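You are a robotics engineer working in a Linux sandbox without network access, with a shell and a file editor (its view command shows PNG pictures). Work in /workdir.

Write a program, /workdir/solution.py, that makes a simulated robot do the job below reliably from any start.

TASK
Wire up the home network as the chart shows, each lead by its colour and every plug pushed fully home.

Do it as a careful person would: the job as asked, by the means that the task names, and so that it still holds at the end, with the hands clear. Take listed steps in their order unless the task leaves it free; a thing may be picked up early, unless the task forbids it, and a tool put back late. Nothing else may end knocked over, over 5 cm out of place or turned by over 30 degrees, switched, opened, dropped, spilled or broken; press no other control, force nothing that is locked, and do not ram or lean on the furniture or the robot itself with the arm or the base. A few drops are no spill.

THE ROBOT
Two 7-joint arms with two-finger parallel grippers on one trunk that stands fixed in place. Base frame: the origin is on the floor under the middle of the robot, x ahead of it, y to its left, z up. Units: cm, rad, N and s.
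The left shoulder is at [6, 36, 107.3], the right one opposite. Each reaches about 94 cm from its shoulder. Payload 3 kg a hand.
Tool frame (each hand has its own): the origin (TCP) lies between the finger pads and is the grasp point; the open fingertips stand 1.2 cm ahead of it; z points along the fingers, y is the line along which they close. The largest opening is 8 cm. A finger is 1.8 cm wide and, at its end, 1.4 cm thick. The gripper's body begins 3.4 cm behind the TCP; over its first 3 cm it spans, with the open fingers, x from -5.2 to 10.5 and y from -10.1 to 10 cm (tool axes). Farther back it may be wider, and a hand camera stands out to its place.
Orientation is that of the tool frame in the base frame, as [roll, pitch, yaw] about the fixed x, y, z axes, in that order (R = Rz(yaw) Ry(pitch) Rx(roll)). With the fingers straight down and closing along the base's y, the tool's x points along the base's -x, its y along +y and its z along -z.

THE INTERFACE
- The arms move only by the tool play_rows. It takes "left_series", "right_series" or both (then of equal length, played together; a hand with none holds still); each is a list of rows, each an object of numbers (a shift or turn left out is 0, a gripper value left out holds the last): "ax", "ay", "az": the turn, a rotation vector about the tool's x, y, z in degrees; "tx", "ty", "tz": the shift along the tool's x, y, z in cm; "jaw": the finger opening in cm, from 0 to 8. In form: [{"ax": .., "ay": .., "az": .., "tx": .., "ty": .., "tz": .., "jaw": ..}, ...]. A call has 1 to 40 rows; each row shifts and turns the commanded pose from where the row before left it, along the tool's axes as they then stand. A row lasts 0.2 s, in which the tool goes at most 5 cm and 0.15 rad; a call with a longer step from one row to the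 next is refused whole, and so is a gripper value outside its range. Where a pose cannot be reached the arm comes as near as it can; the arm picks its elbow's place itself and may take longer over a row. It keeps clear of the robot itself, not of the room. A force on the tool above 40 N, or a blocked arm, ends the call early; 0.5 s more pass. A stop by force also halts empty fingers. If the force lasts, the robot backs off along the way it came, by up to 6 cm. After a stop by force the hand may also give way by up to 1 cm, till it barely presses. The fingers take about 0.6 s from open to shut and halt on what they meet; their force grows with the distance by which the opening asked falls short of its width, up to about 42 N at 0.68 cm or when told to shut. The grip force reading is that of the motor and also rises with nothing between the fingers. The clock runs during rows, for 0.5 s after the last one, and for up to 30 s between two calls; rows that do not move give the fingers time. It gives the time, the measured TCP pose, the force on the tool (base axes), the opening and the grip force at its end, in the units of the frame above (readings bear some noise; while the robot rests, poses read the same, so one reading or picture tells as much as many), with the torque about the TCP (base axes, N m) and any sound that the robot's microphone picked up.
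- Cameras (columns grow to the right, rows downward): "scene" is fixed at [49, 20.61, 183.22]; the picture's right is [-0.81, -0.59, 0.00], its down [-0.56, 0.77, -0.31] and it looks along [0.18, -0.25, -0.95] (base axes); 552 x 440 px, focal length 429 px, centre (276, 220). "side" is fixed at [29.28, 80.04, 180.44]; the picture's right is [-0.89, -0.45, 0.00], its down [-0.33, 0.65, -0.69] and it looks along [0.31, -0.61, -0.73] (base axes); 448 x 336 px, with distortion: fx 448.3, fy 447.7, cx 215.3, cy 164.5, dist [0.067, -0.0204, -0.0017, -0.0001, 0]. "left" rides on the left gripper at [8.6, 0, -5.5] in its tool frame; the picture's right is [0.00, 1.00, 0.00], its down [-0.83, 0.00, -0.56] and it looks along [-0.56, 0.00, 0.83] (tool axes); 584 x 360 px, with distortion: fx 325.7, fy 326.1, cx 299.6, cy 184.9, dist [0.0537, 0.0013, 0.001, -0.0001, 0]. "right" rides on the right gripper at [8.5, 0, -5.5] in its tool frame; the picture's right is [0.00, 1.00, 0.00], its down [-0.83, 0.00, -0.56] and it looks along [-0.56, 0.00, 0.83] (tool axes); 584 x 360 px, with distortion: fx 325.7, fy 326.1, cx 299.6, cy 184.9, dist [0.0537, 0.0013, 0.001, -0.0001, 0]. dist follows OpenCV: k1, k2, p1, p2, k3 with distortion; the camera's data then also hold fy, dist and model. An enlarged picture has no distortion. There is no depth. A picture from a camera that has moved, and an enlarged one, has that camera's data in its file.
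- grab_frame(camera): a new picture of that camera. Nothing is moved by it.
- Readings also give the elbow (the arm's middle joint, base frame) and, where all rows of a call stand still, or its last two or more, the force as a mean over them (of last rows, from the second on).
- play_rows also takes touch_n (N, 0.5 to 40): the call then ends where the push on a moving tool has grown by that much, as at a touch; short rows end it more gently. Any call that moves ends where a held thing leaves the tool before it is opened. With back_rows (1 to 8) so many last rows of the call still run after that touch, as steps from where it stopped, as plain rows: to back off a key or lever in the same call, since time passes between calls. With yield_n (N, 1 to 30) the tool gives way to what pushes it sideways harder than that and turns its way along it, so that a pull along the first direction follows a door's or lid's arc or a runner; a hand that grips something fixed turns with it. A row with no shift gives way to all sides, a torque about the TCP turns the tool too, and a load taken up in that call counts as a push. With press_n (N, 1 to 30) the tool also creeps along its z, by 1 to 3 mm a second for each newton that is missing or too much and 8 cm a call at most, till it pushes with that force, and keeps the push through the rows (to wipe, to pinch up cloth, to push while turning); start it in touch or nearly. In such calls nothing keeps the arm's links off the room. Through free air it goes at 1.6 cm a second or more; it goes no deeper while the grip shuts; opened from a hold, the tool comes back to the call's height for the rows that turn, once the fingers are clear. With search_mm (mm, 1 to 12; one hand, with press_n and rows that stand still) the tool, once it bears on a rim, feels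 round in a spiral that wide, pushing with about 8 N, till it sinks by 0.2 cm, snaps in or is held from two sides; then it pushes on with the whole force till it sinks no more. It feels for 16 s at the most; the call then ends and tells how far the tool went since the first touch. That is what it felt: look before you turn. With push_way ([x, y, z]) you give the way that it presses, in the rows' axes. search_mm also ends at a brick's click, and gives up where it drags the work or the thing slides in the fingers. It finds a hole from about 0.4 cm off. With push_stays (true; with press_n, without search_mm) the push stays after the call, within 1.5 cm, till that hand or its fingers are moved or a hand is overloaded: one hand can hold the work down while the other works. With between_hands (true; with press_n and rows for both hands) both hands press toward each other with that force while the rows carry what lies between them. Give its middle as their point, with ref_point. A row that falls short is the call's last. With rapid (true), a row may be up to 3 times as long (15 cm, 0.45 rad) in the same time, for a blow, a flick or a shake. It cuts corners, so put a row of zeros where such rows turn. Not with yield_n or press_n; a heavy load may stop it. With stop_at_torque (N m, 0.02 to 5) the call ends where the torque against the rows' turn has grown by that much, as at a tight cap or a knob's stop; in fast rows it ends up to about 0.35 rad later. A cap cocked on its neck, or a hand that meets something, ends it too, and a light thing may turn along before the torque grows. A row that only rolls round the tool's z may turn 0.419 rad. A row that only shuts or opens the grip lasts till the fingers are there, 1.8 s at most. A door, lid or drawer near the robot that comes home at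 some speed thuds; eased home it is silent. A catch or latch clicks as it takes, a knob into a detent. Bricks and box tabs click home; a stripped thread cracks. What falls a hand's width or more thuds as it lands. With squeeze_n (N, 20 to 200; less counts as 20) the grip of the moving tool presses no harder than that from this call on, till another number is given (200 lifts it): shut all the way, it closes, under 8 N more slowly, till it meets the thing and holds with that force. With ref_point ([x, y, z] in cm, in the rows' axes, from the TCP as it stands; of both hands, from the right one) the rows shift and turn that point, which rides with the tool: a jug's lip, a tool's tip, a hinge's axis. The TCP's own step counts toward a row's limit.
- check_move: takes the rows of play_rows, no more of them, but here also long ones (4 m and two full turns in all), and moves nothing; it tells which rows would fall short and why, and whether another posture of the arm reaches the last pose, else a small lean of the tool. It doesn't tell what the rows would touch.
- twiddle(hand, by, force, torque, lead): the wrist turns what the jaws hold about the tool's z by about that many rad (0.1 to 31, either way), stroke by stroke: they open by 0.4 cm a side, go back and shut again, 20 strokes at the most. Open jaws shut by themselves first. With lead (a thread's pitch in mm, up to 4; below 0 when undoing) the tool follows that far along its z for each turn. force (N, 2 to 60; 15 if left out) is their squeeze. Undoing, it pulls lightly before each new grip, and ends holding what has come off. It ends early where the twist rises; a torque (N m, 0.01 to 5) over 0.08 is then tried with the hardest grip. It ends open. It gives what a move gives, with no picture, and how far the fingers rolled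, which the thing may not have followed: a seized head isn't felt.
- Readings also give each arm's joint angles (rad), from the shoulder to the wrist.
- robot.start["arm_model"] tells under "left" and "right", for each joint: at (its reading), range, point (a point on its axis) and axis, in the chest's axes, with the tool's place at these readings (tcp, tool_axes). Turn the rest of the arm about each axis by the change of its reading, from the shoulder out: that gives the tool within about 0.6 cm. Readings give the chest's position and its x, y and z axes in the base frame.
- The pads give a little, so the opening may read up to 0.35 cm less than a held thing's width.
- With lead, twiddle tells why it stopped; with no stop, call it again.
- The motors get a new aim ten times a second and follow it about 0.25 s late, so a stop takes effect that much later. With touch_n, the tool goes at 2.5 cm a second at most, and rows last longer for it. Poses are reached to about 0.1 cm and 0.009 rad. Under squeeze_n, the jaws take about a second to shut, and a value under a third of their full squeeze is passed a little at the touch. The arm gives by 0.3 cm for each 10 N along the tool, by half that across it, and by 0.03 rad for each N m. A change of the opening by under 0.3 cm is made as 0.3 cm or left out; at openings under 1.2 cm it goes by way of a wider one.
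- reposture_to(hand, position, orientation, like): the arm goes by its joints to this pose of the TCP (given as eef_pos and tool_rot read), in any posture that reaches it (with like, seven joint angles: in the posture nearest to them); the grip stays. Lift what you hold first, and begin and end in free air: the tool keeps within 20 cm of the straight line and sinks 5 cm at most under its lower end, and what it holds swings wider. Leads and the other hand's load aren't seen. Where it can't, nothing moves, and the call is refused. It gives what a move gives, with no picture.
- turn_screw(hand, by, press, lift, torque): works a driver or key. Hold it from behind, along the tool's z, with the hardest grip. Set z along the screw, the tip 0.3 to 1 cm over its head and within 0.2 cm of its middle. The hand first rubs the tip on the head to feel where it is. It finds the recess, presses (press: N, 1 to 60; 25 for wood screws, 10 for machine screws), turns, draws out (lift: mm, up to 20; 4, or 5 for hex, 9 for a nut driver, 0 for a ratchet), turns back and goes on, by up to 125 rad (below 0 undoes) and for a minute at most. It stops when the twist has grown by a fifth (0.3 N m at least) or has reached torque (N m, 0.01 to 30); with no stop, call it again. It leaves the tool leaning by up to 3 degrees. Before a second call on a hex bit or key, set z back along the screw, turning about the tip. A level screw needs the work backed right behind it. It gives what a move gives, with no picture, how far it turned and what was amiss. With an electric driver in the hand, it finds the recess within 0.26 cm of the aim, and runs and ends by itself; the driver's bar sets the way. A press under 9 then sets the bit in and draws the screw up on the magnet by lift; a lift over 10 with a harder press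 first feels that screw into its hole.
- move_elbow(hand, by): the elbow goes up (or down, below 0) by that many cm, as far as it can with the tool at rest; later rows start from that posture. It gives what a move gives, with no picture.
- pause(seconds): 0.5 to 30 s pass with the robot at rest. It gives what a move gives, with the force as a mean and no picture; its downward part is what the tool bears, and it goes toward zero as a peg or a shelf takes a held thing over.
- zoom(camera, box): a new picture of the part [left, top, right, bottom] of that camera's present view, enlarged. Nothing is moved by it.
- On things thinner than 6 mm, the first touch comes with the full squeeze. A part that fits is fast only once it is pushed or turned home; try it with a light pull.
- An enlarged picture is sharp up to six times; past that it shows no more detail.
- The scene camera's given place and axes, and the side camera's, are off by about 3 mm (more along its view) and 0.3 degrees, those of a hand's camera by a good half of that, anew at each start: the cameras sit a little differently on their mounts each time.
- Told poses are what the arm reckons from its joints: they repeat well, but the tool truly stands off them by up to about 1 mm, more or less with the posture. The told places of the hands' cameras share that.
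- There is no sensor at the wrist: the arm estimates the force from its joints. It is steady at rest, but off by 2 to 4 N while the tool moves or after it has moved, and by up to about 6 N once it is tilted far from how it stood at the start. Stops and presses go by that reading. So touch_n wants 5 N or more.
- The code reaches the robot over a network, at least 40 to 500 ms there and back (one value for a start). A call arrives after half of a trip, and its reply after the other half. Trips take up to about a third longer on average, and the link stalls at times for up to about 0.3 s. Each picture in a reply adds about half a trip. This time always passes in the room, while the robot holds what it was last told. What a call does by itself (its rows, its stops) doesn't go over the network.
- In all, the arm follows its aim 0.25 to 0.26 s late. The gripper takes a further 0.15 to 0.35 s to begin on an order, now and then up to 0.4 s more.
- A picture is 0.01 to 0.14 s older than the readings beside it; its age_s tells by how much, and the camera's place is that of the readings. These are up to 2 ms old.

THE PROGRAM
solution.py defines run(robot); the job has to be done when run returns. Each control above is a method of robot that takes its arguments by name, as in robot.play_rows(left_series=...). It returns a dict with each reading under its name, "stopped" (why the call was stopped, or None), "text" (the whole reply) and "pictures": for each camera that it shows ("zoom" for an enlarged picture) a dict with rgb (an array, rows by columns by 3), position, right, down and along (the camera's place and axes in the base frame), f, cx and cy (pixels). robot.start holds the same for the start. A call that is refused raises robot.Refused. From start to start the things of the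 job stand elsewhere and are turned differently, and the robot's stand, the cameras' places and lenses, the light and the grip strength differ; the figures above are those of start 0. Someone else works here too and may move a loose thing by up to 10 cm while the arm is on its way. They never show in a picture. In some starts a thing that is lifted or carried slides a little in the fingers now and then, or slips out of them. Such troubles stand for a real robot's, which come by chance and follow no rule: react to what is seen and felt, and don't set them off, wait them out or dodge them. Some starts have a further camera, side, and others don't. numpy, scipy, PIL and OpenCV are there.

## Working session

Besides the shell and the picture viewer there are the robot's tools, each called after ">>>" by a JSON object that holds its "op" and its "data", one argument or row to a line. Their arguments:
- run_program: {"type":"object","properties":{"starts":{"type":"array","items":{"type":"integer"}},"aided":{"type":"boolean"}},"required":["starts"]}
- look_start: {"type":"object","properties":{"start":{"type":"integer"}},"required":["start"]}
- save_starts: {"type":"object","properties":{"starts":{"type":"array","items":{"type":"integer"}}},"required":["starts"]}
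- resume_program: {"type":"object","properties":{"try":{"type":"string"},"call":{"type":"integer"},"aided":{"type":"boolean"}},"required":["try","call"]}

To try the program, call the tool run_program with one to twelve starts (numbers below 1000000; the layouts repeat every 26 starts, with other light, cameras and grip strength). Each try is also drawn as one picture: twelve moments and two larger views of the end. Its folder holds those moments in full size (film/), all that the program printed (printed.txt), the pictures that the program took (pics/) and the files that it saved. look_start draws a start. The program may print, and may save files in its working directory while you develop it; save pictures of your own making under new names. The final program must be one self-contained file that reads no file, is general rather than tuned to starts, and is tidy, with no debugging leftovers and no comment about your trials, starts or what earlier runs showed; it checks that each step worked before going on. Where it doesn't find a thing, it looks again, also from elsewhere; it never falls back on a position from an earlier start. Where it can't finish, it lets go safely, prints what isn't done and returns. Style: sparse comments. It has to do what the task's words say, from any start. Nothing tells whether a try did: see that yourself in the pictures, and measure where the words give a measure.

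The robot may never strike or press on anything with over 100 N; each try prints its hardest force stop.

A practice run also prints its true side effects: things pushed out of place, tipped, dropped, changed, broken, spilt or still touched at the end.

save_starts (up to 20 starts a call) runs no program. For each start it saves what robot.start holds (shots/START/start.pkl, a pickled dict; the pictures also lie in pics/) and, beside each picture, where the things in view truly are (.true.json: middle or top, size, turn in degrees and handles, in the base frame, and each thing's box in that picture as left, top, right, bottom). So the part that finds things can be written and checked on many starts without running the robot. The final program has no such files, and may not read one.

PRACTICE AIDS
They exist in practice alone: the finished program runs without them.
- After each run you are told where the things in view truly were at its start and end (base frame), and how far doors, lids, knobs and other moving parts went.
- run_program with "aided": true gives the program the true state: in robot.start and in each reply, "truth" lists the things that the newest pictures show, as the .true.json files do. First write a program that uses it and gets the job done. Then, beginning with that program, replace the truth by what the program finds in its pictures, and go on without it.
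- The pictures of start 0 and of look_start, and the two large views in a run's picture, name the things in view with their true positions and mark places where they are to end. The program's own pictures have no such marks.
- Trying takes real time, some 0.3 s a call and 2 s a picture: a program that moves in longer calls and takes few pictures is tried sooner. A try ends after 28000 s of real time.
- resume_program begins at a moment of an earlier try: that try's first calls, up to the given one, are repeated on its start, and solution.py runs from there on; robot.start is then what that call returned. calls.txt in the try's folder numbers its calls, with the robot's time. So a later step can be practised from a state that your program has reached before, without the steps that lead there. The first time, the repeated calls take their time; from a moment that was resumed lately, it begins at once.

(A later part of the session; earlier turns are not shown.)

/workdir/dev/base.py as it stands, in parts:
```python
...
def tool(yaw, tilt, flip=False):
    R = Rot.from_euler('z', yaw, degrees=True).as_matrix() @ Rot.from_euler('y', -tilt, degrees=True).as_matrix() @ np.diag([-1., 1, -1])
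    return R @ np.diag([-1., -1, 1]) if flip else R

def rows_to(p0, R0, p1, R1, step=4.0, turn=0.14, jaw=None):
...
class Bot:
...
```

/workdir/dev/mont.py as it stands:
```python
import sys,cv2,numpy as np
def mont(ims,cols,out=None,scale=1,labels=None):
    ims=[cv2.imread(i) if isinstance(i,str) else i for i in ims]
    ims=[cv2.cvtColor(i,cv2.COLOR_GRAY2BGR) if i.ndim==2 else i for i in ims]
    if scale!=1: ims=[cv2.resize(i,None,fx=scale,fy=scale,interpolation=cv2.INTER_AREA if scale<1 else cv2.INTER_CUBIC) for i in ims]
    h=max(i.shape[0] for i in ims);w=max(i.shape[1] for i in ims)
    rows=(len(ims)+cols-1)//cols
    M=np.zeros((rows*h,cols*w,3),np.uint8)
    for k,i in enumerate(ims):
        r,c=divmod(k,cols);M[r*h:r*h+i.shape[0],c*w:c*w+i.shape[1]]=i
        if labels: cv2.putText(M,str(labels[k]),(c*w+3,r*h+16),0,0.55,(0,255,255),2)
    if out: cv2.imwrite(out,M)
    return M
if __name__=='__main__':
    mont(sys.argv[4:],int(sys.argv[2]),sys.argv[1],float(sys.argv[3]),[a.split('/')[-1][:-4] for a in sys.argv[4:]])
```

View /workdir/v/a.png

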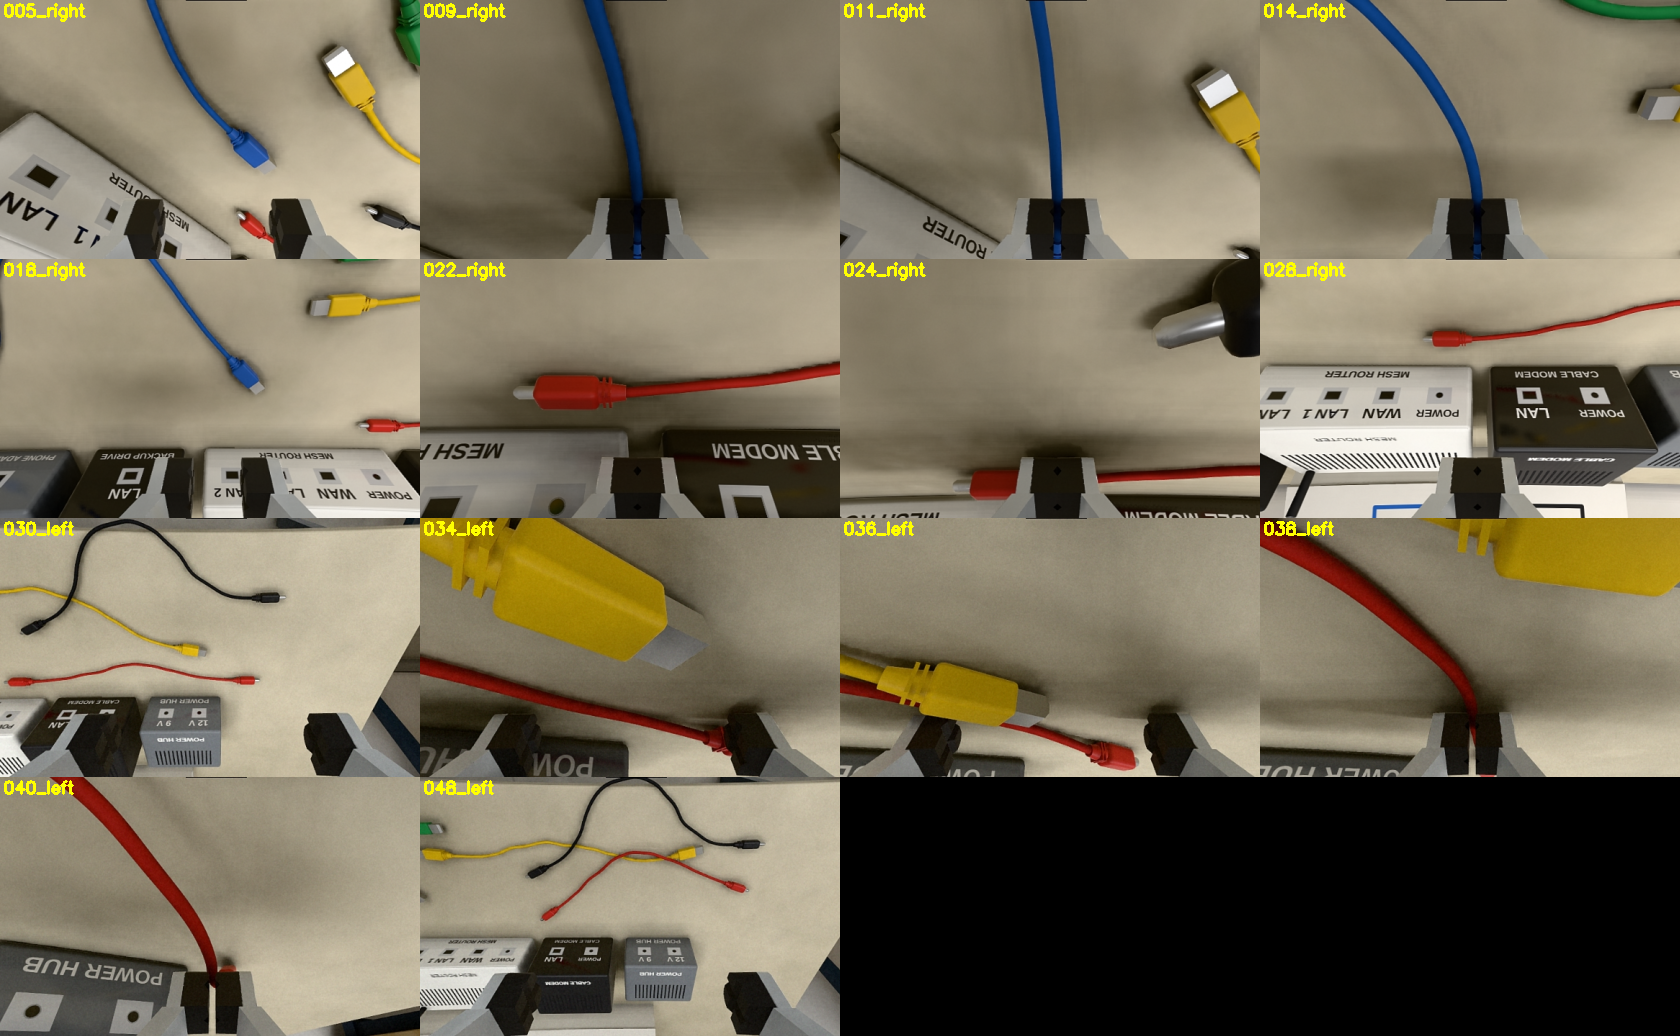

